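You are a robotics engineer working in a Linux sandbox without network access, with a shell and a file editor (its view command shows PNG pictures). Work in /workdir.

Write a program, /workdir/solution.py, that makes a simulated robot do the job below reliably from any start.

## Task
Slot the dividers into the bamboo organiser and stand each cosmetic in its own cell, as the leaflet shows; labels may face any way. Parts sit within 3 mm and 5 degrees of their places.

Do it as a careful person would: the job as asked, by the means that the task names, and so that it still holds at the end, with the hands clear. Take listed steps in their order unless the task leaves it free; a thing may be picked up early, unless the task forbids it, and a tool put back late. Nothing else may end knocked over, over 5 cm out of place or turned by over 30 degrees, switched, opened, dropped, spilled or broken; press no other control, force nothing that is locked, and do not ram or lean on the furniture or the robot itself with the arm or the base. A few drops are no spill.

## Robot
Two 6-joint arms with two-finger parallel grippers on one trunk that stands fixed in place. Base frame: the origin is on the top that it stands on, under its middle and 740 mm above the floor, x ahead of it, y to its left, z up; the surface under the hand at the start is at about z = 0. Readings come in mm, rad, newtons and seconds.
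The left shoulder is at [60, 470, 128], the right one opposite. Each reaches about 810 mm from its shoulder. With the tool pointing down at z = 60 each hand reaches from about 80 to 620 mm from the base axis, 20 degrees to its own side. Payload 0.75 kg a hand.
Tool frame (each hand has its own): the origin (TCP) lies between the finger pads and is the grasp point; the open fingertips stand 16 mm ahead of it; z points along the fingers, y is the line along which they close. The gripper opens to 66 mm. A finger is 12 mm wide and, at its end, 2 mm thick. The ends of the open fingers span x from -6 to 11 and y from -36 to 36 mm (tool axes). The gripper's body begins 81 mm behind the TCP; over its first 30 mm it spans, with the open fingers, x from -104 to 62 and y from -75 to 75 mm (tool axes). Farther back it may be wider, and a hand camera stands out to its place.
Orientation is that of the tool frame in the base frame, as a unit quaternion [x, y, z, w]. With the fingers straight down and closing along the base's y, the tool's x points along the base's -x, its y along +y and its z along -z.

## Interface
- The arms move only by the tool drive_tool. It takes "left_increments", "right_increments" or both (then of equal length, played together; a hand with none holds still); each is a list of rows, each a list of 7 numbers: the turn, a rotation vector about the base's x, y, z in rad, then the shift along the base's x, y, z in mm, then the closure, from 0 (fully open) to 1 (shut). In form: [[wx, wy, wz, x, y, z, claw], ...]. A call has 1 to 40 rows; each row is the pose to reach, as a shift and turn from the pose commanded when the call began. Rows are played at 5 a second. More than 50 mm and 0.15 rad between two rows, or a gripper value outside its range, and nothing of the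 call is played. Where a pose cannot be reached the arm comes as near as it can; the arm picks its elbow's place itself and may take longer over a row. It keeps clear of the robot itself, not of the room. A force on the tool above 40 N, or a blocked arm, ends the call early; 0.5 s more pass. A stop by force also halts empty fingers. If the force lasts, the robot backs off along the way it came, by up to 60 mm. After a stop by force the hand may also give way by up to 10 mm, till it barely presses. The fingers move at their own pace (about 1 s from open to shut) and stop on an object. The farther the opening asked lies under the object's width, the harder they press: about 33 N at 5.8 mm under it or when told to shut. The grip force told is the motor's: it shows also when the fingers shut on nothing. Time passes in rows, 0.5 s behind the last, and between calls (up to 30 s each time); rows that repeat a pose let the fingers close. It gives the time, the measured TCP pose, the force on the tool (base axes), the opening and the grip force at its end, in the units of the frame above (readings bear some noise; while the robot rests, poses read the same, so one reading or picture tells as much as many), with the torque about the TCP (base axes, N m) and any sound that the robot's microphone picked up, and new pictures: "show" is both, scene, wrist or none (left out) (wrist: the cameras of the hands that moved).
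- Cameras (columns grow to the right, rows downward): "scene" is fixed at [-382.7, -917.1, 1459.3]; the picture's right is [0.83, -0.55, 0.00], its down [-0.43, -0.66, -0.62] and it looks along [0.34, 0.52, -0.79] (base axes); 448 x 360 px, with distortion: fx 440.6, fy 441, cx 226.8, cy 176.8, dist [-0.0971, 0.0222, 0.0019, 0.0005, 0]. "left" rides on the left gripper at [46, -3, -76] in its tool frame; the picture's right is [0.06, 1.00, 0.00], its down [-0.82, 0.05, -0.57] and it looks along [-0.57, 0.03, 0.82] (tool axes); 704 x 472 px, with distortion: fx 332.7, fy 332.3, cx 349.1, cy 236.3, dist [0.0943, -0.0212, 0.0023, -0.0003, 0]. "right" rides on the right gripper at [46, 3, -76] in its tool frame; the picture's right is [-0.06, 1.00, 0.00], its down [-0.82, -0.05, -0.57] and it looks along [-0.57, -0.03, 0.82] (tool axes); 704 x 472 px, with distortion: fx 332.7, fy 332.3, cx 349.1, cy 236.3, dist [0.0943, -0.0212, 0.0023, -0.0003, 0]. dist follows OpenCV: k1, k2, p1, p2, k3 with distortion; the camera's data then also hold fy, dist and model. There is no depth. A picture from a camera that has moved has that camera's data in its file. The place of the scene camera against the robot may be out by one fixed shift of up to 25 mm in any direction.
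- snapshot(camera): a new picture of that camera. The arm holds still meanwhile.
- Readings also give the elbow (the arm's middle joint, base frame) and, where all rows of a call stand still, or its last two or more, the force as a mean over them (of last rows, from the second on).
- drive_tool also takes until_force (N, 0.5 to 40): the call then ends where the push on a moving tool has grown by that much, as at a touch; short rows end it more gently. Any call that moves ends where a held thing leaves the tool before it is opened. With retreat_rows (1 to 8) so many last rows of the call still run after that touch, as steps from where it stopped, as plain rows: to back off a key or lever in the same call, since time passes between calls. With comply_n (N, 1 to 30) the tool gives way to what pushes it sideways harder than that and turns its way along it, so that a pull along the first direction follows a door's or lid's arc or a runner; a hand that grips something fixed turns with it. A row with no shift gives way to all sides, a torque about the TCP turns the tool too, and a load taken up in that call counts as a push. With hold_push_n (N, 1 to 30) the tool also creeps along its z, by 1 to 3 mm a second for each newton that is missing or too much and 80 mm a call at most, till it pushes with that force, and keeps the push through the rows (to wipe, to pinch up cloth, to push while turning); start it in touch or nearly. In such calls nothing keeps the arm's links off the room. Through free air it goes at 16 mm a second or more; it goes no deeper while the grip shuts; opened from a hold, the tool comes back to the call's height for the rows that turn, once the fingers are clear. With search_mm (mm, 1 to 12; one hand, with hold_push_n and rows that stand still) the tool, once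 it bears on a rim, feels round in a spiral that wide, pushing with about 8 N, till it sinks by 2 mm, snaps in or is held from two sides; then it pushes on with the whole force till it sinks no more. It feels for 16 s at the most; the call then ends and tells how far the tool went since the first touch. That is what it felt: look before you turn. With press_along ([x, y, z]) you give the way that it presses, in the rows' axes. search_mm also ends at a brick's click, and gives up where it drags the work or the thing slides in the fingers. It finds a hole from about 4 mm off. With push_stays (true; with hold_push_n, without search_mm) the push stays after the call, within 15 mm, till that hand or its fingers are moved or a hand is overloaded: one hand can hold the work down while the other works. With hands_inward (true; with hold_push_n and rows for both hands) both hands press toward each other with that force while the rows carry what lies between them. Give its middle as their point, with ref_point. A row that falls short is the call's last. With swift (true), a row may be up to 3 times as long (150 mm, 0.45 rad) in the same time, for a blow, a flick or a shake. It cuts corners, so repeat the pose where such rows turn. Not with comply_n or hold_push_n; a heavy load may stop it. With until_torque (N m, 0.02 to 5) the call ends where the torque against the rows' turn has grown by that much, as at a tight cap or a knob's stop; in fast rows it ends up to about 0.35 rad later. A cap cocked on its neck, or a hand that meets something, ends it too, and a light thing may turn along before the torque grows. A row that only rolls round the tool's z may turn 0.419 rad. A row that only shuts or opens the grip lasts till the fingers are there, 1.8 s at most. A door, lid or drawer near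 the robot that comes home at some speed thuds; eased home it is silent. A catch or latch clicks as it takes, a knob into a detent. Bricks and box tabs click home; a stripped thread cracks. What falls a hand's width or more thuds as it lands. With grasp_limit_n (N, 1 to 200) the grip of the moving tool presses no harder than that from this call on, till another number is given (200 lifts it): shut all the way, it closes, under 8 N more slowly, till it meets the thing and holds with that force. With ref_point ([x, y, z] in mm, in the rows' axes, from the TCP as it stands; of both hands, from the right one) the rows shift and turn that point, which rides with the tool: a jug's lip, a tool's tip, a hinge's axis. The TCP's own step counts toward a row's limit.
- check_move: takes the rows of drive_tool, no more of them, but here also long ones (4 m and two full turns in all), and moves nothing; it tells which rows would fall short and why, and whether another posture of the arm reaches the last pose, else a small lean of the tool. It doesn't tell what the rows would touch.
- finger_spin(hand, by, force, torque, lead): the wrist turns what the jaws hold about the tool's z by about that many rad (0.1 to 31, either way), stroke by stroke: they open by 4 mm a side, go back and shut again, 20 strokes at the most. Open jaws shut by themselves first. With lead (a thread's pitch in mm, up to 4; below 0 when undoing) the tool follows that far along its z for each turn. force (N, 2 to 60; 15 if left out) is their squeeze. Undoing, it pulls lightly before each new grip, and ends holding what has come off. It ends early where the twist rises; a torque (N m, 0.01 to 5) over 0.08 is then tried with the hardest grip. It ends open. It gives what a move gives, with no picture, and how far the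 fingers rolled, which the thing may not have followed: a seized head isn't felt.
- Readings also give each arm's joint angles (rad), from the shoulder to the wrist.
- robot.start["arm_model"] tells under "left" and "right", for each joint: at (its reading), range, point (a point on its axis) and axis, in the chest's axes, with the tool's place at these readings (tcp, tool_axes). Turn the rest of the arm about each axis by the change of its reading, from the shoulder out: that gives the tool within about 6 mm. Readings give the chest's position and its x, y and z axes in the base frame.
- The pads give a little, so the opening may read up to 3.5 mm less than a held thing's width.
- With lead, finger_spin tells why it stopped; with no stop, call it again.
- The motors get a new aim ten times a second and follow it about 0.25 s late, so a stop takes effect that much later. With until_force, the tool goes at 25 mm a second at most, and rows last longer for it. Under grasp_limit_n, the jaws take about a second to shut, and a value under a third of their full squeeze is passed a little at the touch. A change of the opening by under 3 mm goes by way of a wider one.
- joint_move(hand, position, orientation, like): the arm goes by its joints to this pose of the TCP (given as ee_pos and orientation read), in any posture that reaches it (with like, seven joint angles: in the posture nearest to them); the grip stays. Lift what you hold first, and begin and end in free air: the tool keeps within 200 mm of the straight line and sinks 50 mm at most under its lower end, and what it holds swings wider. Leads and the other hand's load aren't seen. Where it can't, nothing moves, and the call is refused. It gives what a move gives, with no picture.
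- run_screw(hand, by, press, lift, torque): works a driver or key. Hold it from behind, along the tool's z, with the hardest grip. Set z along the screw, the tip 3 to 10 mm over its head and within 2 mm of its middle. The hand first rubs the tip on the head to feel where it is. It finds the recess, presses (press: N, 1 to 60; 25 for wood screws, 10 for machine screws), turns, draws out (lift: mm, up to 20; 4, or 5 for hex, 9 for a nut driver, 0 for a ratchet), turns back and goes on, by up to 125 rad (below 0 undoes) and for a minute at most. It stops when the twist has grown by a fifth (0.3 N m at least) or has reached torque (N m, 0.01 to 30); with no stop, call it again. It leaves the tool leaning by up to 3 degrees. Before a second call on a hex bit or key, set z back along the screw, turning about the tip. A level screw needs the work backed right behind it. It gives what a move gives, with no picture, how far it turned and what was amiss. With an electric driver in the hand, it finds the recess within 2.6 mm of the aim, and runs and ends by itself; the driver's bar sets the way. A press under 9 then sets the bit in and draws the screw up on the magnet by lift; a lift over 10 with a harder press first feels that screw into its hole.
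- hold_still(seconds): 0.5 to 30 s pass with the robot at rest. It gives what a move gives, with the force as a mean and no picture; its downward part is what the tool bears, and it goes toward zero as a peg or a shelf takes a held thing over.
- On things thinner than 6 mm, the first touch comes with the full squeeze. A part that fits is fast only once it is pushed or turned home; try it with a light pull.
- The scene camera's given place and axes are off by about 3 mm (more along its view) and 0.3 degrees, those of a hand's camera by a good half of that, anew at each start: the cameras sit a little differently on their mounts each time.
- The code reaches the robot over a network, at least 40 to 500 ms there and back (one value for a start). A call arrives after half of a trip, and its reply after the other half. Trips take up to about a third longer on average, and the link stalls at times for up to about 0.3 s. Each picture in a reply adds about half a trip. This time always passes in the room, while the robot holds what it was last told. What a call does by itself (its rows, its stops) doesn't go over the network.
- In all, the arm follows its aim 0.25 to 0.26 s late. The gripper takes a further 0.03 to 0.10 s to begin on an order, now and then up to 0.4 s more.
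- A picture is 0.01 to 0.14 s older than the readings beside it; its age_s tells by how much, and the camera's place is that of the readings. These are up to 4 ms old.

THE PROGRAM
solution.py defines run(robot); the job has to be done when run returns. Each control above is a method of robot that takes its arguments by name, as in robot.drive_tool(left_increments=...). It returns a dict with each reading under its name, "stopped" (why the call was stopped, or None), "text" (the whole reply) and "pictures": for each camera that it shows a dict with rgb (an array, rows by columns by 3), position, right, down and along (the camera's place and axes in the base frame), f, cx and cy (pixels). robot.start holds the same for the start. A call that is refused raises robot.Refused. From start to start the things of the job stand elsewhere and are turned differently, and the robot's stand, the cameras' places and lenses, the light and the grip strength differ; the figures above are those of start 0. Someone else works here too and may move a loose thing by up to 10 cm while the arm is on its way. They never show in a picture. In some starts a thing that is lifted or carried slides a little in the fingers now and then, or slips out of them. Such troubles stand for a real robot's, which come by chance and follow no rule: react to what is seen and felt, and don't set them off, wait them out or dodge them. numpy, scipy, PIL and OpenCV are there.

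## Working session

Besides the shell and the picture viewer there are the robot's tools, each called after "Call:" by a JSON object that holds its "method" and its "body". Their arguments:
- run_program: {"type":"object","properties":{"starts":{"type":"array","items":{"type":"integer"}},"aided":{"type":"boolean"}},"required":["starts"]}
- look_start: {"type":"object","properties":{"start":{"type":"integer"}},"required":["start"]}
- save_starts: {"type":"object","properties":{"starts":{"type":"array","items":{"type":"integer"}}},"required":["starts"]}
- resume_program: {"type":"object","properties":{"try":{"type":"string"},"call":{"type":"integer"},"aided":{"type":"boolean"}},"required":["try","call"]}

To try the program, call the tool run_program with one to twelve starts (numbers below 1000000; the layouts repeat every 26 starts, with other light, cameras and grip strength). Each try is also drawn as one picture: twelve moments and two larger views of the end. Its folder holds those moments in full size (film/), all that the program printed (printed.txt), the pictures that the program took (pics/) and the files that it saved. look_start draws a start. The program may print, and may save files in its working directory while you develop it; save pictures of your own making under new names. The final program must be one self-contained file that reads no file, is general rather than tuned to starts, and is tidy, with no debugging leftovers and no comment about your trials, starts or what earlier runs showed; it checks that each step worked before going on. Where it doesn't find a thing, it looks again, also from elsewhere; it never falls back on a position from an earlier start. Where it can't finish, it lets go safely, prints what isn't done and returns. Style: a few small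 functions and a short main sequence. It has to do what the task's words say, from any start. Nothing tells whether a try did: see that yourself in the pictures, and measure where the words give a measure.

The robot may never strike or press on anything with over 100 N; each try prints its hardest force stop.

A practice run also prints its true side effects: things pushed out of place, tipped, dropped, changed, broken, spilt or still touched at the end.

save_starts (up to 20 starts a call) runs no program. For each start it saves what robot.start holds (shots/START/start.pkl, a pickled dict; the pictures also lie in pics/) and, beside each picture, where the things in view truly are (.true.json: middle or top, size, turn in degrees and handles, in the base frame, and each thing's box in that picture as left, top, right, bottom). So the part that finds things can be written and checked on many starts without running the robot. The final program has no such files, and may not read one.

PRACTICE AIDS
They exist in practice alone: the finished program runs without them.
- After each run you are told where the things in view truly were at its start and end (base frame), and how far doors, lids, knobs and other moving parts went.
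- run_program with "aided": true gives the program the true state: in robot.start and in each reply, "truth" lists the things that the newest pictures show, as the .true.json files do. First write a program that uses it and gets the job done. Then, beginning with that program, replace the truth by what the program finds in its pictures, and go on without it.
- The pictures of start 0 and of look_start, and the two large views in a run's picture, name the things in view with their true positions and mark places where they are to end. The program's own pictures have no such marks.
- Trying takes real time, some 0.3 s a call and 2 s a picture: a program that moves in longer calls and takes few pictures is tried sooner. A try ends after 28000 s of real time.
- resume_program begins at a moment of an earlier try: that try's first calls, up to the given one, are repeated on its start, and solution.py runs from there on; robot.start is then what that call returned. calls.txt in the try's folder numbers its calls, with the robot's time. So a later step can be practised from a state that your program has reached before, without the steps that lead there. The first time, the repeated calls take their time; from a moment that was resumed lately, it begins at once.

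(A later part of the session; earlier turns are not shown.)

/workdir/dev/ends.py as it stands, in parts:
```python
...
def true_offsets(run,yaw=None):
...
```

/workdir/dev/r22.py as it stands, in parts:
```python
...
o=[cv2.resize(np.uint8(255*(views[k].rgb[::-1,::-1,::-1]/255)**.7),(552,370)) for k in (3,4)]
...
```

Call:
{"method": "run_program", "body": {"starts": [102,200,201,202,203,204,205,206,207,208,209,210]}}

```text
start 102: the program ran to its end; ended at 1114 s after 491 calls; force stops 0; side effects: none; picture: runs/025_start102/film.png
truly, at the start (base frame, mm): long divider middle [253.0, 263.0, 26.0], turned -90.0 degrees; long divider middle [307.0, 263.0, 26.0], turned -90.0 degrees; short divider middle [361.0, 263.0, 26.0], turned -90.0 degrees; short divider middle [415.0, 263.0, 26.0], turned -90.0 degrees; short divider middle [469.0, 263.0, 26.0], turned -90.0 degrees; primer bottle middle [432.0, -378.0, 50.0], turned -24.0 degrees; face mist middle [501.0, -6.0, 62.0], turned 10.0 degrees; lip gloss middle [397.0, -297.0, 57.0], turned -90.0 degrees; kabuki brush middle [472.0, -95.0, 54.0], turned 171.0 degrees; red lipstick middle [472.0, -316.0, 46.0], turned 20.0 degrees; pink lipstick middle [296.0, -114.0, 46.0], turned 151.0 degrees; orange lipstick middle [268.0, -298.0, 46.0], turned -54.0 degrees; blush stick middle [147.0, -354.0, 35.0], turned 101.0 degrees; blue nail varnish middle [442.0, -265.0, 45.0], turned -174.0 degrees; green nail varnish middle [201.0, 57.0, 37.0], turned 168.0 degrees; yellow nail varnish middle [298.0, -208.0, 45.0], turned -179.0 degrees
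truly, at the end (base frame, mm): long divider middle [364.0, 26.0, 34.0], turned -90.0 degrees; long divider middle [320.0, 27.0, 34.0], turned -90.0 degrees; short divider middle [342.0, 70.0, 34.0], turned 179.0 degrees; short divider middle [342.0, 26.0, 34.0], turned 0.0 degrees; short divider middle [342.0, -18.0, 34.0], turned -1.0 degrees; primer bottle middle [387.0, 92.0, 66.0], turned 126.0 degrees; face mist middle [386.0, 47.0, 70.0], turned 25.0 degrees; lip gloss middle [387.0, 4.0, 65.0], turned -90.0 degrees; kabuki brush middle [385.0, -39.0, 62.0], turned -130.0 degrees; red lipstick middle [342.0, 93.0, 54.0], turned 110.0 degrees; pink lipstick middle [342.0, 48.0, 54.0], turned 107.0 degrees; orange lipstick middle [343.0, 5.0, 54.0], turned -85.0 degrees; blush stick middle [342.0, -39.0, 51.0], turned -94.0 degrees; blue nail varnish middle [299.0, 92.0, 53.0], turned -176.0 degrees; green nail varnish middle [297.0, 47.0, 53.0], turned -132.0 degrees; yellow nail varnish middle [298.0, 4.0, 53.0], turned 32.0 degrees
Done.
calls 491 pics 122 cpu 86 real 1347

start 200: the program ran to its end; ended at 1745 s after 706 calls; force stops 0; side effects: none; picture: runs/025_start200/film.png
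truly, at the start (base frame, mm): long divider middle [253.0, 213.0, 26.0], turned -90.0 degrees; long divider middle [307.0, 213.0, 26.0], turned -90.0 degrees; short divider middle [361.0, 213.0, 26.0], turned -90.0 degrees; short divider middle [415.0, 213.0, 26.0], turned -90.0 degrees; short divider middle [469.0, 213.0, 26.0], turned -90.0 degrees; primer bottle middle [246.0, -279.0, 58.0], turned 0.0 degrees; face mist middle [150.0, -32.0, 54.0], turned -128.0 degrees; lip gloss middle [397.0, -347.0, 57.0], turned -90.0 degrees; kabuki brush middle [258.0, -193.0, 54.0], turned 152.0 degrees; red lipstick middle [146.0, -253.0, 38.0], turned 80.0 degrees; pink lipstick middle [527.0, -345.0, 38.0], turned -112.0 degrees; orange lipstick middle [360.0, -222.0, 46.0], turned -105.0 degrees; blush stick middle [406.0, -249.0, 43.0], turned -13.0 degrees; blue nail varnish middle [343.0, -362.0, 45.0], turned 136.0 degrees; green nail varnish middle [446.0, -191.0, 45.0], turned -29.0 degrees; yellow nail varnish middle [241.0, -419.0, 37.0], turned -45.0 degrees
truly, at the end (base frame, mm): long divider middle [361.0, -28.0, 34.0], turned -90.0 degrees; long divider middle [318.0, -28.0, 34.0], turned -90.0 degrees; short divider middle [339.0, 15.0, 34.0], turned 0.0 degrees; short divider middle [339.0, -28.0, 34.0], turned 0.0 degrees; short divider middle [340.0, -72.0, 34.0], turned 1.0 degrees; primer bottle middle [384.0, 39.0, 66.0], turned -75.0 degrees; face mist middle [384.0, -5.0, 70.0], turned 70.0 degrees; lip gloss middle [384.0, -49.0, 65.0], turned -179.0 degrees; kabuki brush middle [385.0, -93.0, 62.0], turned -146.0 degrees; red lipstick middle [338.0, 39.0, 54.0], turned -80.0 degrees; pink lipstick middle [339.0, -4.0, 54.0], turned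 162.0 degrees; orange lipstick middle [340.0, -50.0, 54.0], turned 163.0 degrees; blush stick middle [341.0, -93.0, 51.0], turned -132.0 degrees; blue nail varnish middle [295.0, 39.0, 53.0], turned 36.0 degrees; green nail varnish middle [295.0, -6.0, 53.0], turned -106.0 degrees; yellow nail varnish middle [296.0, -49.0, 53.0], turned 90.0 degrees
Done.
calls 706 pics 170 cpu 179 real 2169

start 201: the program ran to its end; ended at 1632 s after 676 calls; force stops 0; side effects: none; picture: runs/025_start201/film.png
truly, at the start (base frame, mm): long divider middle [253.0, 313.0, 26.0], turned -90.0 degrees; long divider middle [307.0, 313.0, 26.0], turned -90.0 degrees; short divider middle [361.0, 313.0, 26.0], turned -90.0 degrees; short divider middle [415.0, 313.0, 26.0], turned -90.0 degrees; short divider middle [469.0, 313.0, 26.0], turned -90.0 degrees; primer bottle middle [250.0, -364.0, 16.0], turned -1.0 degrees; face mist middle [202.0, 33.0, 54.0], turned 102.0 degrees; lip gloss middle [397.0, -247.0, 57.0], turned -90.0 degrees; kabuki brush middle [121.0, 71.0, 46.0], turned 146.0 degrees; red lipstick middle [364.0, -187.0, 46.0], turned -112.0 degrees; pink lipstick middle [454.0, -204.0, 46.0], turned -105.0 degrees; orange lipstick middle [164.0, 201.0, 38.0], turned -33.0 degrees; blush stick middle [163.0, -24.0, 35.0], turned 52.0 degrees; blue nail varnish middle [484.0, -53.0, 45.0], turned 118.0 degrees; green nail varnish middle [232.0, -126.0, 45.0], turned -38.0 degrees; yellow nail varnish middle [473.0, 37.0, 45.0], turned 104.0 degrees
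truly, at the end (base frame, mm): long divider middle [359.0, 75.0, 34.0], turned -90.0 degrees; long divider middle [315.0, 75.0, 34.0], turned -90.0 degrees; short divider middle [337.0, 118.0, 34.0], turned 0.0 degrees; short divider middle [337.0, 74.0, 34.0], turned 0.0 degrees; short divider middle [338.0, 30.0, 34.0], turned -180.0 degrees; primer bottle middle [380.0, 140.0, 66.0], turned 72.0 degrees; face mist middle [381.0, 97.0, 70.0], turned 177.0 degrees; lip gloss middle [381.0, 53.0, 65.0], turned -134.0 degrees; kabuki brush middle [383.0, 10.0, 62.0], turned -94.0 degrees; red lipstick middle [338.0, 141.0, 54.0], turned -66.0 degrees; pink lipstick middle [338.0, 96.0, 54.0], turned 150.0 degrees; orange lipstick middle [336.0, 52.0, 54.0], turned 12.0 degrees; blush stick middle [336.0, 7.0, 51.0], turned -160.0 degrees; blue nail varnish middle [293.0, 140.0, 53.0], turned 74.0 degrees; green nail varnish middle [292.0, 95.0, 53.0], turned 52.0 degrees; yellow nail varnish middle [292.0, 51.0, 53.0], turned -139.0 degrees
Done.
calls 676 pics 169 cpu 139 real 1921

start 202: the program ran to its end; ended at 1355 s after 585 calls; force stops 0; side effects: none; picture: runs/025_start202/film.png
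truly, at the start (base frame, mm): long divider middle [253.0, 313.0, 26.0], turned -90.0 degrees; long divider middle [307.0, 313.0, 26.0], turned -90.0 degrees; short divider middle [361.0, 313.0, 26.0], turned -90.0 degrees; short divider middle [415.0, 313.0, 26.0], turned -90.0 degrees; short divider middle [469.0, 313.0, 26.0], turned -90.0 degrees; primer bottle middle [159.0, -12.0, 50.0], turned -8.0 degrees; face mist middle [503.0, -255.0, 62.0], turned -112.0 degrees; lip gloss middle [397.0, -247.0, 57.0], turned -90.0 degrees; kabuki brush middle [414.0, -62.0, 54.0], turned -151.0 degrees; red lipstick middle [468.0, -55.0, 46.0], turned 12.0 degrees; pink lipstick middle [92.0, 121.0, 11.0], turned -84.0 degrees; orange lipstick middle [567.0, -200.0, 38.0], turned 50.0 degrees; blush stick middle [173.0, -300.0, 35.0], turned -30.0 degrees; blue nail varnish middle [186.0, -238.0, 37.0], turned -160.0 degrees; green nail varnish middle [158.0, 149.0, 14.0], turned -101.0 degrees; yellow nail varnish middle [396.0, -189.0, 45.0], turned 158.0 degrees
truly, at the end (base frame, mm): long divider middle [363.0, 67.0, 34.0], turned -90.0 degrees; long divider middle [319.0, 67.0, 34.0], turned 90.0 degrees; short divider middle [342.0, 67.0, 34.0], turned 180.0 degrees; short divider middle [341.0, 111.0, 34.0], turned 0.0 degrees; short divider middle [342.0, 23.0, 34.0], turned 180.0 degrees; primer bottle middle [386.0, 134.0, 66.0], turned -8.0 degrees; face mist middle [385.0, 90.0, 70.0], turned -79.0 degrees; lip gloss middle [386.0, 47.0, 65.0], turned -91.0 degrees; kabuki brush middle [385.0, 2.0, 62.0], turned -107.0 degrees; red lipstick middle [342.0, 134.0, 54.0], turned 102.0 degrees; pink lipstick middle [341.0, 88.0, 54.0], turned 130.0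 degrees; orange lipstick middle [342.0, 45.0, 54.0], turned 93.0 degrees; blush stick middle [342.0, 1.0, 51.0], turned -75.0 degrees; blue nail varnish middle [298.0, 132.0, 53.0], turned -174.0 degrees; green nail varnish middle [299.0, 88.0, 53.0], turned 144.0 degrees; yellow nail varnish middle [297.0, 44.0, 53.0], turned -112.0 degrees
Done.
calls 585 pics 140 cpu 108 real 1672

start 203: the program ran to its end; ended at 1329 s after 561 calls; force stops 0; side effects: none; picture: runs/025_start203/film.png
truly, at the start (base frame, mm): long divider middle [203.0, 313.0, 26.0], turned -90.0 degrees; long divider middle [257.0, 313.0, 26.0], turned -90.0 degrees; short divider middle [311.0, 313.0, 26.0], turned -90.0 degrees; short divider middle [365.0, 313.0, 26.0], turned -90.0 degrees; short divider middle [419.0, 313.0, 26.0], turned -90.0 degrees; primer bottle middle [142.0, -349.0, 50.0], turned 38.0 degrees; face mist middle [448.0, 16.0, 62.0], turned 113.0 degrees; lip gloss middle [347.0, -247.0, 57.0], turned -90.0 degrees; kabuki brush middle [399.0, -241.0, 54.0], turned 14.0 degrees; red lipstick middle [269.0, -236.0, 46.0], turned -177.0 degrees; pink lipstick middle [264.0, -125.0, 46.0], turned -72.0 degrees; orange lipstick middle [400.0, 177.0, 46.0], turned 166.0 degrees; blush stick middle [122.0, -146.0, 14.0], turned -93.0 degrees; blue nail varnish middle [316.0, -162.0, 45.0], turned 37.0 degrees; green nail varnish middle [116.0, 159.0, 37.0], turned -6.0 degrees; yellow nail varnish middle [64.0, -260.0, 37.0], turned 43.0 degrees
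truly, at the end (base frame, mm): long divider middle [275.0, 74.0, 34.0], turned -90.0 degrees; long divider middle [320.0, 74.0, 34.0], turned -90.0 degrees; short divider middle [297.0, 118.0, 34.0], turned 0.0 degrees; short divider middle [297.0, 29.0, 34.0], turned 180.0 degrees; short divider middle [298.0, 74.0, 34.0], turned 0.0 degrees; primer bottle middle [340.0, 140.0, 66.0], turned -158.0 degrees; face mist middle [341.0, 95.0, 70.0], turned 82.0 degrees; lip gloss middle [340.0, 53.0, 65.0], turned 164.0 degrees; kabuki brush middle [341.0, 8.0, 62.0], turned -91.0 degrees; red lipstick middle [297.0, 138.0, 54.0], turned -162.0 degrees; pink lipstick middle [296.0, 94.0, 54.0], turned 18.0 degrees; orange lipstick middle [296.0, 51.0, 54.0], turned -56.0 degrees; blush stick middle [297.0, 8.0, 51.0], turned -174.0 degrees; blue nail varnish middle [253.0, 138.0, 53.0], turned -38.0 degrees; green nail varnish middle [252.0, 96.0, 53.0], turned 87.0 degrees; yellow nail varnish middle [252.0, 52.0, 53.0], turned 34.0 degrees
Done.
calls 561 pics 134 cpu 112 real 1659

start 204: the program ran to its end; ended at 1282 s after 626 calls; force stops 0; side effects: none; picture: runs/025_start204/film.png
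truly, at the start (base frame, mm): long divider middle [253.0, 313.0, 26.0], turned -90.0 degrees; long divider middle [307.0, 313.0, 26.0], turned -90.0 degrees; short divider middle [361.0, 313.0, 26.0], turned -90.0 degrees; short divider middle [415.0, 313.0, 26.0], turned -90.0 degrees; short divider middle [469.0, 313.0, 26.0], turned -90.0 degrees; primer bottle middle [527.0, -264.0, 50.0], turned 116.0 degrees; face mist middle [489.0, 46.0, 62.0], turned 39.0 degrees; lip gloss middle [397.0, -247.0, 57.0], turned -90.0 degrees; kabuki brush middle [287.0, -336.0, 46.0], turned 83.0 degrees; red lipstick middle [447.0, -4.0, 46.0], turned 18.0 degrees; pink lipstick middle [234.0, 75.0, 46.0], turned -143.0 degrees; orange lipstick middle [153.0, 105.0, 38.0], turned -179.0 degrees; blush stick middle [172.0, -345.0, 35.0], turned 83.0 degrees; blue nail varnish middle [338.0, -63.0, 45.0], turned -166.0 degrees; green nail varnish middle [71.0, -218.0, 37.0], turned 137.0 degrees; yellow nail varnish middle [327.0, -181.0, 45.0], turned 73.0 degrees
truly, at the end (base frame, mm): long divider middle [363.0, 72.0, 34.0], turned -89.0 degrees; long divider middle [319.0, 71.0, 34.0], turned -89.0 degrees; short divider middle [341.0, 115.0, 34.0], turned -179.0 degrees; short divider middle [342.0, 27.0, 34.0], turned -179.0 degrees; short divider middle [340.0, 71.0, 34.0], turned -179.0 degrees; primer bottle middle [383.0, 139.0, 66.0], turned -153.0 degrees; face mist middle [384.0, 93.0, 70.0], turned -6.0 degrees; lip gloss middle [386.0, 51.0, 65.0], turned 150.0 degrees; kabuki brush middle [384.0, 7.0, 62.0], turned -142.0 degrees; red lipstick middle [340.0, 138.0, 54.0], turned 3.0 degrees; pink lipstick middle [342.0, 93.0, 54.0], turned -113.0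 degrees; orange lipstick middle [341.0, 48.0, 54.0], turned -134.0 degrees; blush stick middle [342.0, 6.0, 51.0], turned -82.0 degrees; blue nail varnish middle [297.0, 137.0, 53.0], turned -135.0 degrees; green nail varnish middle [297.0, 93.0, 53.0], turned 123.0 degrees; yellow nail varnish middle [297.0, 48.0, 53.0], turned -165.0 degrees
Trouble: the red lipstick is not where it was
Done.
calls 626 pics 166 cpu 129 real 1663

start 205: the program ran to its end; ended at 1591 s after 569 calls; force stops 0; side effects: none; picture: runs/025_start205/film.png
truly, at the start (base frame, mm): long divider middle [203.0, 263.0, 26.0], turned -90.0 degrees; long divider middle [257.0, 263.0, 26.0], turned -90.0 degrees; short divider middle [311.0, 263.0, 26.0], turned -90.0 degrees; short divider middle [365.0, 263.0, 26.0], turned -90.0 degrees; short divider middle [419.0, 263.0, 26.0], turned -90.0 degrees; primer bottle middle [82.0, -354.0, 50.0], turned -105.0 degrees; face mist middle [254.0, -117.0, 62.0], turned -160.0 degrees; lip gloss middle [347.0, -297.0, 57.0], turned -90.0 degrees; kabuki brush middle [380.0, -183.0, 54.0], turned 77.0 degrees; red lipstick middle [150.0, -300.0, 38.0], turned -38.0 degrees; pink lipstick middle [124.0, -247.0, 11.0], turned 91.0 degrees; orange lipstick middle [208.0, -331.0, 46.0], turned -116.0 degrees; blush stick middle [90.0, -85.0, 35.0], turned -51.0 degrees; blue nail varnish middle [403.0, -290.0, 45.0], turned -150.0 degrees; green nail varnish middle [249.0, -168.0, 45.0], turned -12.0 degrees; yellow nail varnish middle [108.0, -60.0, 14.0], turned -96.0 degrees
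truly, at the end (base frame, mm): long divider middle [270.0, 24.0, 34.0], turned 90.0 degrees; long divider middle [314.0, 24.0, 34.0], turned -90.0 degrees; short divider middle [292.0, 67.0, 34.0], turned 180.0 degrees; short divider middle [292.0, 23.0, 34.0], turned 180.0 degrees; short divider middle [293.0, -21.0, 34.0], turned 0.0 degrees; primer bottle middle [337.0, 89.0, 66.0], turned 46.0 degrees; face mist middle [337.0, 45.0, 70.0], turned -129.0 degrees; lip gloss middle [337.0, 1.0, 65.0], turned 15.0 degrees; kabuki brush middle [338.0, -42.0, 62.0], turned -12.0 degrees; red lipstick middle [292.0, 89.0, 54.0], turned -174.0 degrees; pink lipstick middle [291.0, 45.0, 54.0], turned -16.0 degrees; orange lipstick middle [292.0, 1.0, 54.0], turned -161.0 degrees; blush stick middle [291.0, -43.0, 51.0], turned -125.0 degrees; blue nail varnish middle [249.0, 89.0, 53.0], turned 105.0 degrees; green nail varnish middle [249.0, 45.0, 53.0], turned 19.0 degrees; yellow nail varnish middle [248.0, 1.0, 53.0], turned 105.0 degrees
Done.
calls 569 pics 137 cpu 160 real 1947

start 206: the program ran to its end; ended at 1682 s after 717 calls; force stops 0; side effects: none; picture: runs/025_start206/film.png
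truly, at the start (base frame, mm): long divider middle [253.0, 263.0, 26.0], turned -90.0 degrees; long divider middle [307.0, 263.0, 26.0], turned -90.0 degrees; short divider middle [361.0, 263.0, 26.0], turned -90.0 degrees; short divider middle [415.0, 263.0, 26.0], turned -90.0 degrees; short divider middle [469.0, 263.0, 26.0], turned -90.0 degrees; primer bottle middle [432.0, -378.0, 50.0], turned -24.0 degrees; face mist middle [501.0, -6.0, 62.0], turned 10.0 degrees; lip gloss middle [397.0, -297.0, 57.0], turned -90.0 degrees; kabuki brush middle [472.0, -95.0, 54.0], turned 172.0 degrees; red lipstick middle [472.0, -316.0, 46.0], turned 20.0 degrees; pink lipstick middle [296.0, -114.0, 46.0], turned 151.0 degrees; orange lipstick middle [268.0, -298.0, 46.0], turned -54.0 degrees; blush stick middle [147.0, -354.0, 35.0], turned 101.0 degrees; blue nail varnish middle [442.0, -265.0, 45.0], turned -174.0 degrees; green nail varnish middle [201.0, 57.0, 37.0], turned 168.0 degrees; yellow nail varnish middle [298.0, -208.0, 45.0], turned -179.0 degrees
truly, at the end (base frame, mm): long divider middle [366.0, 22.0, 34.0], turned -90.0 degrees; long divider middle [322.0, 23.0, 34.0], turned -90.0 degrees; short divider middle [345.0, 66.0, 34.0], turned 0.0 degrees; short divider middle [344.0, 22.0, 34.0], turned -1.0 degrees; short divider middle [344.0, -22.0, 34.0], turned -1.0 degrees; primer bottle middle [388.0, 88.0, 66.0], turned 60.0 degrees; face mist middle [388.0, 45.0, 70.0], turned 16.0 degrees; lip gloss middle [387.0, 0.0, 65.0], turned -107.0 degrees; kabuki brush middle [387.0, -45.0, 62.0], turned -97.0 degrees; red lipstick middle [344.0, 89.0, 54.0], turned 111.0 degrees; pink lipstick middle [344.0, 43.0, 54.0], turned 151.0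 degrees; orange lipstick middle [343.0, 0.0, 54.0], turned -70.0 degrees; blush stick middle [345.0, -44.0, 51.0], turned -94.0 degrees; blue nail varnish middle [301.0, 89.0, 53.0], turned 92.0 degrees; green nail varnish middle [300.0, 44.0, 53.0], turned -103.0 degrees; yellow nail varnish middle [301.0, 0.0, 53.0], turned -120.0 degrees
Trouble: the right arm stopped short (stopped in row 10 (right hand): the held thing left the tool; the commanded pose is now the measured one)
Trouble: the right arm stopped short (stopped in row 9 (right hand): the held thing left the tool; the commanded pose is now the measured one)
Trouble: the fingers missed the kabuki brush
Trouble: the right arm stopped short (stopped in row 10 (right hand): the held thing left the tool; the commanded pose is now the measured one)
Done.
calls 717 pics 199 cpu 174 real 1960

start 207: the program ran to its end; ended at 1035 s after 478 calls; force stops 0; side effects: none; picture: runs/025_start207/film.png
truly, at the start (base frame, mm): long divider middle [203.0, 313.0, 26.0], turned -90.0 degrees; long divider middle [257.0, 313.0, 26.0], turned -90.0 degrees; short divider middle [311.0, 313.0, 26.0], turned -90.0 degrees; short divider middle [365.0, 313.0, 26.0], turned -90.0 degrees; short divider middle [419.0, 313.0, 26.0], turned -90.0 degrees; primer bottle middle [453.0, 45.0, 58.0], turned -72.0 degrees; face mist middle [208.0, -293.0, 62.0], turned 179.0 degrees; lip gloss middle [347.0, -247.0, 57.0], turned -90.0 degrees; kabuki brush middle [151.0, 81.0, 46.0], turned -21.0 degrees; red lipstick middle [445.0, -70.0, 46.0], turned -67.0 degrees; orange lipstick middle [230.0, -186.0, 46.0], turned 171.0 degrees; blush stick middle [435.0, -134.0, 43.0], turned 163.0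 degrees; blue nail varnish middle [351.0, -330.0, 37.0], turned -31.0 degrees; green nail varnish middle [59.0, 106.0, 37.0], turned 41.0 degrees; yellow nail varnish middle [110.0, 19.0, 37.0], turned -174.0 degrees; bamboo organiser middle [295.0, 68.0, 28.0], turned -90.0 degrees
truly, at the end (base frame, mm): long divider middle [276.0, 70.0, 34.0], turned -92.0 degrees; long divider middle [320.0, 69.0, 34.0], turned -92.0 degrees; short divider middle [300.0, 113.0, 34.0], turned -1.0 degrees; short divider middle [298.0, 69.0, 34.0], turned -2.0 degrees; short divider middle [296.0, 25.0, 34.0], turned 177.0 degrees; primer bottle middle [344.0, 133.0, 66.0], turned 137.0 degrees; face mist middle [342.0, 90.0, 70.0], turned -32.0 degrees; lip gloss middle [340.0, 47.0, 65.0], turned -108.0 degrees; kabuki brush middle [339.0, 3.0, 62.0], turned 67.0 degrees; red lipstick middle [300.0, 135.0, 54.0], turned 21.0 degrees; pink lipstick middle [297.0, 93.0, 54.0], turned 161.0 degrees; orange lipstick middle [296.0, 47.0, 54.0], turned 139.0 degrees; blush stick middle [295.0, 5.0, 51.0], turned 102.0 degrees; blue nail varnish middle [255.0, 138.0, 53.0], turned 88.0 degrees; green nail varnish middle [255.0, 94.0, 53.0], turned -156.0 degrees; yellow nail varnish middle [253.0, 50.0, 53.0], turned 79.0 degrees
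Done.
calls 478 pics 127 cpu 92 real 1296

start 208: the program ran to its end; ended at 1150 s after 488 calls; force stops 0; side effects: none; picture: runs/025_start208/film.png
truly, at the start (base frame, mm): long divider middle [203.0, 263.0, 26.0], turned -90.0 degrees; long divider middle [257.0, 263.0, 26.0], turned -90.0 degrees; short divider middle [311.0, 263.0, 26.0], turned -90.0 degrees; short divider middle [365.0, 263.0, 26.0], turned -90.0 degrees; short divider middle [419.0, 263.0, 26.0], turned -90.0 degrees; primer bottle middle [329.0, -229.0, 58.0], turned 86.0 degrees; face mist middle [216.0, -402.0, 54.0], turned 23.0 degrees; lip gloss middle [347.0, -297.0, 57.0], turned -90.0 degrees; kabuki brush middle [116.0, -39.0, 46.0], turned -19.0 degrees; red lipstick middle [108.0, -104.0, 38.0], turned 119.0 degrees; pink lipstick middle [157.0, 74.0, 38.0], turned 67.0 degrees; orange lipstick middle [188.0, 123.0, 46.0], turned -39.0 degrees; blush stick middle [247.0, -174.0, 43.0], turned -34.0 degrees; blue nail varnish middle [97.0, -261.0, 14.0], turned -93.0 degrees; green nail varnish middle [432.0, -302.0, 45.0], turned 120.0 degrees; yellow nail varnish middle [333.0, -151.0, 45.0], turned 14.0 degrees
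truly, at the end (base frame, mm): long divider middle [314.0, 24.0, 34.0], turned -90.0 degrees; long divider middle [270.0, 25.0, 34.0], turned -90.0 degrees; short divider middle [292.0, 24.0, 34.0], turned 0.0 degrees; short divider middle [292.0, 68.0, 34.0], turned 0.0 degrees; short divider middle [291.0, -19.0, 34.0], turned 0.0 degrees; primer bottle middle [337.0, 90.0, 66.0], turned -139.0 degrees; face mist middle [337.0, 47.0, 70.0], turned 174.0 degrees; lip gloss middle [335.0, 3.0, 65.0], turned -180.0 degrees; kabuki brush middle [336.0, -42.0, 62.0], turned 41.0 degrees; red lipstick middle [291.0, 92.0, 54.0], turned -135.0 degrees; pink lipstick middle [290.0, 46.0, 54.0], turned -142.0 degrees; orange lipstick middle [291.0, 3.0, 54.0], turned -99.0 degrees; blush stick middle [292.0, -40.0, 51.0], turned -19.0 degrees; blue nail varnish middle [247.0, 92.0, 53.0], turned -178.0 degrees; green nail varnish middle [248.0, 48.0, 53.0], turned 31.0 degrees; yellow nail varnish middle [248.0, 3.0, 53.0], turned -123.0 degrees
Done.
calls 488 pics 127 cpu 105 real 1434

start 209: the program ran to its end; ended at 1424 s after 534 calls; force stops 0; side effects: none; picture: runs/025_start209/film.png
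truly, at the start (base frame, mm): long divider middle [253.0, 263.0, 26.0], turned -90.0 degrees; long divider middle [307.0, 263.0, 26.0], turned -90.0 degrees; short divider middle [361.0, 263.0, 26.0], turned -90.0 degrees; short divider middle [415.0, 263.0, 26.0], turned -90.0 degrees; short divider middle [469.0, 263.0, 26.0], turned -90.0 degrees; primer bottle middle [152.0, -273.0, 50.0], turned -135.0 degrees; face mist middle [226.0, -32.0, 62.0], turned -153.0 degrees; lip gloss middle [397.0, -297.0, 57.0], turned -90.0 degrees; kabuki brush middle [498.0, 35.0, 54.0], turned -153.0 degrees; red lipstick middle [509.0, -296.0, 46.0], turned 127.0 degrees; pink lipstick middle [283.0, -387.0, 11.0], turned 179.0 degrees; orange lipstick middle [464.0, -119.0, 46.0], turned -99.0 degrees; blush stick middle [478.0, -45.0, 43.0], turned -177.0 degrees; blue nail varnish middle [224.0, -94.0, 45.0], turned 77.0 degrees; yellow nail varnish middle [163.0, -211.0, 37.0], turned -141.0 degrees; pink t-shirt middle [434.0, -506.0, 41.0], its own corners (two of the hem, then the upper outer ends) [[515.0, -510.0, 6.0], [429.0, -529.0, 6.0], [413.0, -424.0, 15.0], [492.0, -565.0, 10.0]], the middle of its top edge [339.0, -453.0, 6.0], 16% lying open
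truly, at the end (base frame, mm): long divider middle [366.0, 20.0, 34.0], turned -90.0 degrees; long divider middle [322.0, 20.0, 34.0], turned 90.0 degrees; short divider middle [343.0, 64.0, 34.0], turned 180.0 degrees; short divider middle [343.0, 20.0, 34.0], turned 179.0 degrees; short divider middle [344.0, -24.0, 34.0], turned -1.0 degrees; primer bottle middle [387.0, 88.0, 66.0], turned 29.0 degrees; face mist middle [388.0, 44.0, 70.0], turned -91.0 degrees; lip gloss middle [388.0, -2.0, 65.0], turned -134.0 degrees; kabuki brush middle [389.0, -46.0, 62.0], turned -168.0 degrees; red lipstick middle [344.0, 86.0, 54.0], turned 37.0 degrees; pink lipstick middle [344.0, 43.0, 54.0], turned -15.0 degrees; orange lipstick middle [344.0, -2.0, 54.0], turned -113.0 degrees; blush stick middle [344.0, -45.0, 51.0], turned 152.0 degrees; blue nail varnish middle [299.0, 87.0, 53.0], turned 91.0 degrees; green nail varnish middle [300.0, 43.0, 53.0], turned 59.0 degrees; yellow nail varnish middle [301.0, -2.0, 53.0], turned -109.0 degrees
Done.
calls 534 pics 132 cpu 117 real 1717

start 210: the program ran to its end; ended at 1388 s after 566 calls; force stops 0; side effects: none; picture: runs/025_start210/film.png
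truly, at the start (base frame, mm): long divider middle [253.0, 263.0, 26.0], turned -90.0 degrees; long divider middle [307.0, 263.0, 26.0], turned -90.0 degrees; short divider middle [361.0, 263.0, 26.0], turned -90.0 degrees; short divider middle [415.0, 263.0, 26.0], turned -90.0 degrees; short divider middle [469.0, 263.0, 26.0], turned -90.0 degrees; primer bottle middle [481.0, -141.0, 58.0], turned 111.0 degrees; face mist middle [458.0, 34.0, 62.0], turned -39.0 degrees; lip gloss middle [397.0, -297.0, 57.0], turned -90.0 degrees; kabuki brush middle [446.0, -379.0, 40.0], turned 51.0 degrees; red lipstick middle [190.0, 104.0, 38.0], turned -163.0 degrees; pink lipstick middle [301.0, -234.0, 46.0], turned 45.0 degrees; orange lipstick middle [457.0, -78.0, 46.0], turned -179.0 degrees; blush stick middle [168.0, -113.0, 35.0], turned -57.0 degrees; blue nail varnish middle [347.0, -112.0, 45.0], turned -114.0 degrees; green nail varnish middle [234.0, -392.0, 37.0], turned -47.0 degrees; yellow nail varnish middle [359.0, -258.0, 45.0], turned -88.0 degrees
truly, at the end (base frame, mm): long divider middle [363.0, 23.0, 34.0], turned 89.0 degrees; long divider middle [319.0, 24.0, 34.0], turned -91.0 degrees; short divider middle [342.0, 67.0, 34.0], turned 179.0 degrees; short divider middle [341.0, 24.0, 34.0], turned -1.0 degrees; short divider middle [340.0, -20.0, 34.0], turned 0.0 degrees; primer bottle middle [387.0, 89.0, 66.0], turned 66.0 degrees; face mist middle [384.0, 46.0, 70.0], turned -85.0 degrees; lip gloss middle [385.0, 2.0, 65.0], turned -166.0 degrees; kabuki brush middle [384.0, -41.0, 62.0], turned 58.0 degrees; red lipstick middle [342.0, 91.0, 54.0], turned 0.0 degrees; pink lipstick middle [341.0, 47.0, 54.0], turned 1.0 degrees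; orange lipstick middle [341.0, 2.0, 54.0], turned 135.0 degrees; blush stick middle [340.0, -43.0, 51.0], turned 1.0 degrees; blue nail varnish middle [296.0, 91.0, 53.0], turned -145.0 degrees; green nail varnish middle [297.0, 46.0, 53.0], turned 56.0 degrees; yellow nail varnish middle [296.0, 2.0, 53.0], turned -107.0 degrees
Done.
calls 566 pics 140 cpu 119 real 1739
```

```bash
cd /workdir; cat > dev/chk.py <<'E'
"""reads 'name numbers...' lines: true end positions; prints the worst offset from the cell centres"""
import sys,numpy as np,ends
for l in sys.stdin:
    n,_,v=l.strip().partition(' ')
    if v:
        ends.ENDS[n]=v; o,c,y=ends.true_offsets(n); d=np.hypot(*o.T); print(n,'worst %.1f (#%d) rms %.1f'%(d.max(),d.argmax(),np.sqrt((d**2).mean())),'mean',np.round(o.mean(0),1),'centre',np.round(c),'yaw %.1f'%np.degrees(y))
E
cd dev; python chk.py <<'E'
102 364 26 320 27 342 70 342 26 342 -18 387 92 386 47 387 4 385 -39 342 93 342 48 343 5 342 -39 299 92 297 47 298 4
200 361 -28 318 -28 339 15 339 -28 340 -72 384 39 384 -5 384 -49 385 -93 338 39 339 -4 340 -50 341 -93 295 39 295 -6 296 -49
201 359 75 315 75 337 118 337 74 338 30 380 140 381 97 381 53 383 10 338 141 338 96 336 52 336 7 293 140 292 95 292 51
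202 363 67 319 67 342 67 341 111 342 23 386 134 385 90 386 47 385 2 342 134 341 88 342 45 342 1 298 132 299 88 297 44
203 275 74 320 74 297 118 297 29 298 74 340 140 341 95 340 53 341 8 297 138 296 94 296 51 297 8 253 138 252 96 252 52
204 363 72 319 71 341 115 342 27 340 71 383 139 384 93 386 51 384 7 340 138 342 93 341 48 342 6 297 137 297 93 297 48
205 270 24 314 24 292 67 292 23 293 -21 337 89 337 45 337 1 338 -42 292 89 291 45 292 1 291 -43 249 89 249 45 248 1
206 366 22 322 23 345 66 344 22 344 -22 388 88 388 45 387 0 387 -45 344 89 344 43 343 0 345 -44 301 89 300 44 301 0
207 276 70 320 69 300 113 298 69 296 25 344 133 342 90 340 47 339 3 300 135 297 93 296 47 295 5 255 138 255 94 253 50
208 314 24 270 25 292 24 292 68 291 -19 337 90 337 47 335 3 336 -42 291 92 290 46 291 3 292 -40 247 92 248 48 248 3
209 366 20 322 20 343 64 343 20 344 -24 387 88 388 44 388 -2 389 -46 344 86 344 43 344 -2 344 -45 299 87 300 43 301 -2
210 363 23 319 24 342 67 341 24 340 -20 387 89 384 46 385 2 384 -41 342 91 341 47 341 2 340 -43 296 91 297 46 296 2
E
cd ..; grep -h worst runs/025*/notes.txt | cut -d' ' -f3 | xargs; grep -c BLOCKED runs/025*/notes.txt | cut -d: -f2 | xargs; grep -c MOVE runs/025*/notes.txt | cut -d: -f2 | xargs; grep -e MOVE -e TROUBLE -e gone -e missing runs/025_start206/notes.txt | cut -c1-140
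```

```text
102 worst 1.8 (#9) rms 1.0 mean [0.2 0. ] centre [342.  26.] yaw -0.3
200 worst 2.2 (#5) rms 1.4 mean [0.4 1.1] centre [339. -28.] yaw 0.5
201 worst 2.3 (#7) rms 1.4 mean [-0.2 -0.3] centre [337.  74.] yaw 0.5
202 worst 1.9 (#9) rms 1.2 mean [0.4 0.1] centre [341.  67.] yaw 0.5
203 worst 2.3 (#5) rms 1.5 mean [-0.9 -0.4] centre [297.  74.] yaw 0.0
204 worst 2.2 (#3) rms 1.2 mean [-0.1  0.3] centre [341.  71.] yaw 0.8
205 worst 1.8 (#7) rms 1.2 mean [ 0.3 -0.3] centre [292.  23.] yaw 0.5
206 worst 1.7 (#7) rms 1.2 mean [-0.3 -0.1] centre [344.  22.] yaw -0.8
207 worst 2.6 (#5) rms 1.5 mean [-0.8  0.8] centre [298.  69.] yaw -2.3
208 worst 2.3 (#4) rms 1.5 mean [-0.3  0.7] centre [292.  24.] yaw -0.8
209 worst 1.7 (#1) rms 1.2 mean [0.5 0.7] centre [344.  20.] yaw 0.5
210 worst 2.5 (#8) rms 1.5 mean [-0.3  0.7] centre [341.  24.] yaw -1.3
1.83 1.33 1.91 1.57 1.63 1.90 1.47 1.77 1.84 1.45 1.54 1.37
0 2 0 2 0 3 0 2 0 0 0 2
16 21 25 18 18 20 19 21 17 17 18 18
[36] missing []
[36] MOVE long divider [('left', 4)] 39.22 [253.59 261.69   8.  ] [366.69  15.96  16.  ] [0. 0. 0.]
[69] MOVE long divider [('left', 4)] 39.22 [307.76 261.59   8.  ] [322.07  16.77  16.  ] [0. 0. 0.]
[96] MOVE short divider [('left', 4)] 31.91 [469.68 261.     8.  ] [343.81 -25.23  16.  ] [0. 0. 0.]
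[134] MOVE short divider [('left', 4)] 34.39 [415.62 260.85   8.  ] [344.65  18.86  16.  ] [0. 0. 0.]
[176] MOVE short divider [('left', 4)] 34.39 [361.68 261.2    8.  ] [343.23  63.66  16.  ] [0. 0. 0.]
[210] MOVE primer [('right', 25)] 34.61 [ 430.14 -380.71   -0.  ] [387.65  85.36  16.  ] [ 0. 30. 30.]
[218] TROUBLE the right arm stopped short (stopped in row 10 (right hand): the held thing left the tool; the commanded pose is now the measu
[258] gone ['primer']
[258] missing []
[258] MOVE primer [('right', 25)] 33.79 [ 428.78 -378.11   -0.  ] [387.61  85.6   16.  ] [ 0. 30. 30.]
[282] MOVE face mist [('right', 20)] 35.32 [500.5   -8.37   8.  ] [387.33  41.    16.  ] [ 0. 30. 30.]
[288] TROUBLE the right arm stopped short (stopped in row 9 (right hand): the held thing left the tool; the commanded pose is now the measur
[329] gone ['face mist']
[329] missing []
[329] MOVE face mist [('right', 20)] 34.75 [499.01  -7.51   8.  ] [387.21  41.59  16.  ] [ 0. 30. 30.]
[351] MOVE lip gloss [('right', 21)] 39.07 [ 395.3  -299.04    8.  ] [386.92  -2.51  16.  ] [ 0. 10. 10.]
[371] MOVE kabuki brush [('right', 34)] 40.43 [471.35 -97.45   8.  ] [385.9  -46.01  16.  ] [ 0. 10. 10.]
[409] MOVE kabuki brush [('right', 34)] 41.34 [386.16 -67.57  16.  ] [386.92 -46.69  16.  ] [0. 0. 0.]
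[418] TROUBLE the fingers missed the kabuki brush
[459] gone ['kabuki brush']
[459] missing []
[459] MOVE kabuki brush [('right', 34)] 31.46 [ 395.45 -135.58   20.43] [386.79 -46.48  16.  ] [53.11 14.16 40.  ]
[478] MOVE red lipstick [('right', 21)] 34.36 [ 470.51 -318.72    8.  ] [343.61  86.77  16.  ] [ 0. 30. 30.]
[498] MOVE pink lipstick [('right', 21)] 35.02 [ 295.31 -115.68    8.  ] [343.56  40.83  16.  ] [ 0. 20. 20.]
[519] MOVE orange lipstick [('right', 21)] 36.83 [ 266.62 -299.53    8.  ] [343.1  -2.8  16. ] [ 0. 20. 20.]
[539] MOVE blush stick [('right', 28)] 31.73 [ 145.32 -355.65    0.  ] [342.34 -45.72  16.  ] [ 0. 20. 20.]
[557] MOVE blue nail varnish [('right', 17)] 36.29 [ 440.62 -267.32    8.  ] [299.56  85.58  16.  ] [ 0. 20. 20.]
[567] TROUBLE the right arm stopped short (stopped in row 10 (right hand): the held thing left the tool; the commanded pose is now the measu
[607] gone ['blue nail varnish']
[607] missing []
[607] MOVE blue nail varnish [('right', 17)] 36.33 [ 441.51 -268.52    8.  ] [299.69  85.98  16.  ] [ 0. 20. 20.]
[630] MOVE green nail varnish [('left', 17)] 38.29 [201.04  55.88   0.  ] [299.58  41.51  16.  ] [ 0. 10. 10.]
[654] MOVE yellow nail varnish [('right', 17)] 36.79 [ 296.97 -209.66    8.  ] [298.96  -1.57  16.  ] [ 0. 20. 20.]
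[717] gone []
[717] missing []
```

View /workdir/runs/025_start206/film.png

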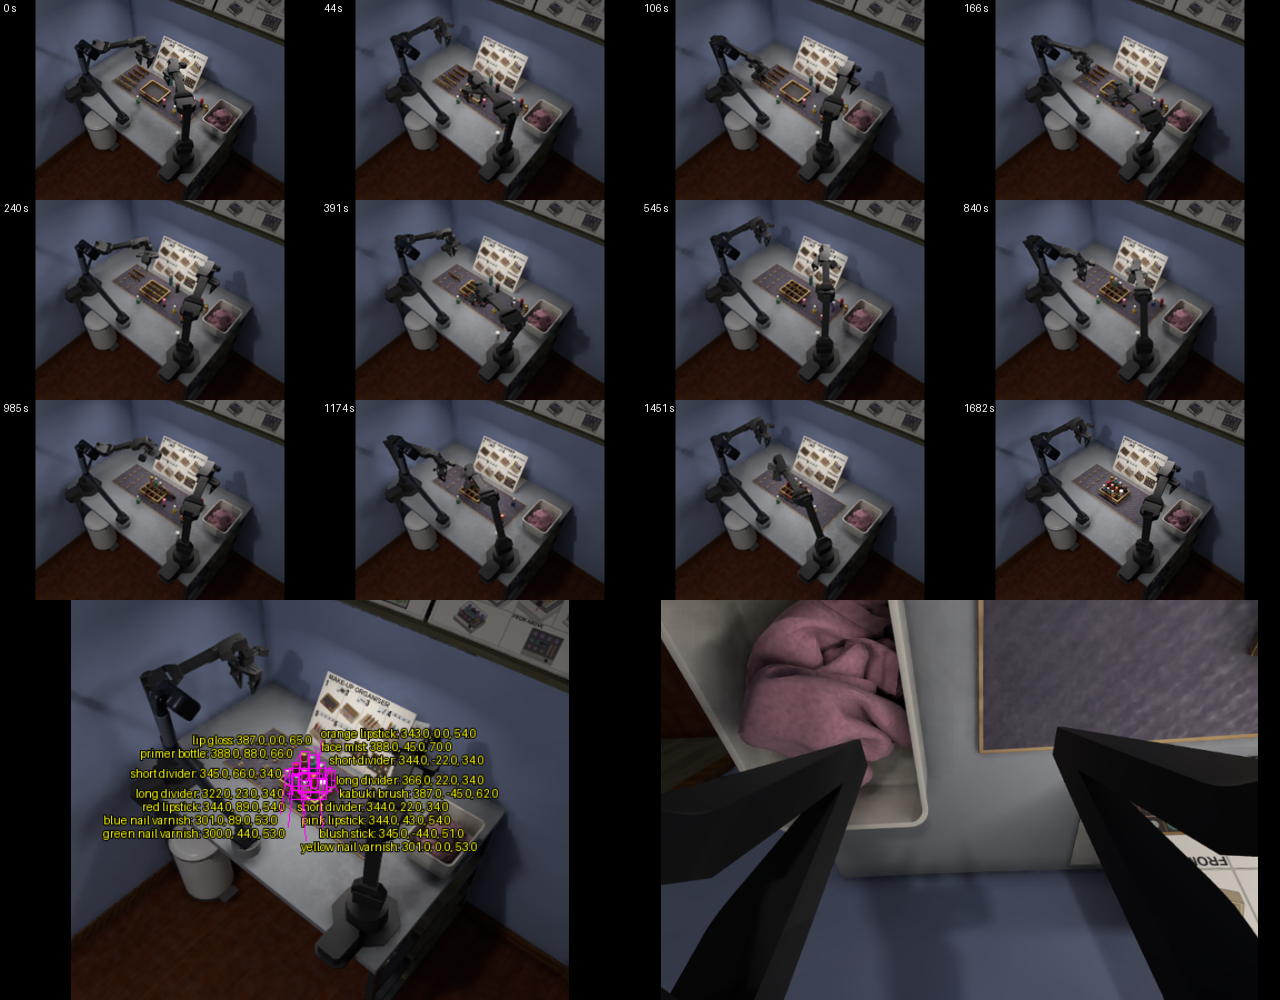

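```bash
cd /workdir; export OMP_NUM_THREADS=1 OPENBLAS_NUM_THREADS=1; grep -v -e route -e refit runs/025_start206/notes.txt | sed -n '/^\[371\] MOVE/,/^\[418\] TROUBLE/p' | cut -c1-150; grep snapshot runs/025_start206/calls.txt | awk '$1>371 && $1<419 {printf "%s ",$1}'; echo; for n in 200 202 204 207 210; do echo $n; grep -v -e route -e refit runs/025_start$n/notes.txt | grep -B3 BLOCKED | cut -c1-140; done
```

```text
[371] MOVE kabuki brush [('right', 34)] 40.43 [471.35 -97.45   8.  ] [385.9  -46.01  16.  ] [ 0. 10. 10.]
[374] confirm kabuki brush 0.96 0.96 [ 0.   -0.   -0.    0.11 -0.73 -0.  ]
[377] gripped kabuki brush 31.60 34.16 [-0.37  0.72 -0.09 -1.06 -0.99 -0.31] [-3.3 -3.4 -0.5]
[382] in hand kabuki brush [0.57 0.27] 0.42 105 [-0.22  7.58 -0.02 -0.88 -0.12 -1.48] 31.10
[382] watched [ 7.32  1.34 -0.12 -1.    7.19 58.62] [3.3 2.7 0.7]
[383] down [ 0.18 -0.16 -0.09  0.72  0.05 44.76] [6.9 8.5 1.6]
[384] down [ 0.15 -0.17  0.11  0.5   0.24 30.11] [1.  2.3 2.2]
[385] down [ 2.89 -1.33  1.43 -8.33 20.11 21.28] [ 2.4  9.8 11.4]
[385] BLOCKED
[388] in hand kabuki brush [0.53 0.41] 0.29 105 [ -0.21 -17.11  -0.04  -1.46   0.15  -2.57] 30.50
[388] watched [-14.    -6.07   1.22  -1.6   -2.77  58.07] [-0.7  0.  -0.7]
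[389] down [-0.4   0.09 -0.06 -0.05 -2.6  40.88] [ 3.   3.8 -0.7]
[391] down [ 0.52 -0.16  0.09  0.97  2.49 30.6 ] [4.8 5.2 4.9]
[393] down [ 2.96 -0.9   1.07 -7.54 20.4  21.51] [-2.7  3.9  8.4]
[393] BLOCKED
[396] in hand kabuki brush [0.39 0.52] 0.33 105 [-0.07  4.43 -0.02  2.6   0.23 -1.77] 30.20
[396] watched [  6.52   0.57   1.31 -10.32  23.42  53.01] [-3.7 -4.3 -2.9]
[397] down [-0.9   0.41  0.02 -0.99 -3.02 37.96] [ 2.9  3.  -0.1]
[399] down [ 0.03  0.15  0.35 -0.48  0.14 27.6 ] [0.8 1.5 1.2]
[400] down [-0.45  0.06  0.03  1.04 -3.73  1.25] [-5.3 -4.9 -2.1]
[405] settled [ 0.16  0.32 -0.03 -0.3  -0.31  3.28] [4.8 2.8 2.3]
[409] confirm kabuki brush 0.52 0.20 [  0.    -0.    -0.    -0.76 -20.87  -0.  ]
[409] PLACED kabuki brush True [  0.    -0.    -0.    -0.76 -20.87  -0.  ]
[409] MOVE kabuki brush [('right', 34)] 41.34 [386.16 -67.57  16.  ] [386.92 -46.69  16.  ] [0. 0. 0.]
[412] confirm kabuki brush 0.91 0.91 [-0.    0.    0.    1.02 -1.35 -0.  ]
[418] gripped kabuki brush 0.00 34.16 [-0.08 -0.41 -0.04  0.2   0.62  0.37] [2.  1.3 0. ]
[418] TROUBLE the fingers missed the kabuki brush
374 381 382 387 388 395 396 408 409 412 
200
[229] entered [-1.13 -0.39 -0.32 -4.52 -3.88 36.29] [-7.5 11.2  9.4]
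[231] in hand short divider [0.59] 0.59 76 [ 0.05 -0.42 -0.15  0.23 -0.09 -0.18] 3.10
[231] watched [-1.    0.04 -0.22 -4.52 -4.49 36.09] [-7.5 11.2  9.4]
[231] BLOCKED
--
[246] entered [ 0.25 -0.16  0.05 -1.94  1.01 24.86] [-2.   3.  -2.4]
[248] in hand short divider [0.51] 0.51 105 [ 0.04 -7.47 -0.02 -0.28 -0.04 -0.25] 3.10
[248] watched [ 0.49  7.45 -0.24 -5.79  1.3  25.02] [-2.   3.  -2.4]
[248] BLOCKED
202
[196] entered [-0.15 -0.01  0.13 -1.76  0.77 24.65] [-0.6  1.8 -1.3]
[198] in hand short divider [0.6] 0.60 76 [ 0.02 -6.98 -0.25  1.26 -0.08  0.07] 3.00
[198] watched [-0.28  6.97  0.07 -3.47 -0.95 25.04] [-0.6  1.8 -1.3]
[198] BLOCKED
--
[222] swayed [-1.2  -0.74 -0.21  1.39 -2.3  16.78] [ 1.4 -4.4  8.6]
[223] swayed [-1.3  -0.75 -0.32  1.36 -2.04 16.78] [ 0.5 -3.5  7.1]
[223] home [-1.3  -0.75 -0.32  1.36 -2.04 16.78] [ 0.5 -3.5  7.1]
[223] BLOCKED
204
[59] entered [-0.12 -0.09 -0.12 -0.19  1.98 25.64] [-1.9  0.8  0.5]
[61] in hand long divider [0.62] 0.62 35 [-0.05  2.95 -0.33  0.23  0.09  0.29] 3.10
[61] watched [-3.05  0.06 -0.55 -0.95 -1.41 26.81] [-1.9  0.8  0.5]
[61] BLOCKED
--
[75] entered [-0.29 -0.07 -0.08  0.16  1.17 27.28] [-1.6  0.4  1.1]
[77] in hand long divider [0.64] 0.56 102 [-0.02  2.13 -0.14  0.62  0.01  0.03] 3.10
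[77] watched [-2.43  0.09 -0.42 -0.73 -2.37 28.18] [-1.6  0.4  1.1]
[77] BLOCKED
--
[89] entered [-0.16  0.06 -0.29  0.13 -2.18 25.5 ] [-6.5  6.9 -1.3]
[91] in hand long divider [0.66] 0.58 76 [ 0.03  3.2   0.4  -1.89 -0.18 -0.09] 3.10
[91] watched [-3.39  0.16 -0.62 -1.17 -1.52 27.06] [-6.5  6.9 -1.3]
[91] BLOCKED
207
210
[60] entered [-0.17 -0.31 -0.01  0.01  1.92 25.77] [ 0.6  0.5 -0.5]
[62] in hand long divider [0.66] 0.66 18 [-0.13  2.93 -0.03 -0.29  0.05  0.16] 3.20
[62] watched [ 2.84 -0.28 -0.44  0.22  1.45 27.27] [ 0.6  0.5 -0.5]
[62] BLOCKED
--
[142] entered [ 0.    0.01 -0.02 -1.82  0.25 28.99] [-6.8 13.  -2.1]
[144] in hand short divider [0.73] 0.73 1 [ 0.12 -0.2  -0.   -1.56 -0.12 -1.41] 3.20
[144] watched [-0.03  0.14  0.29 -1.54  0.09 30.35] [-6.8 13.  -2.1]
[144] BLOCKED
```

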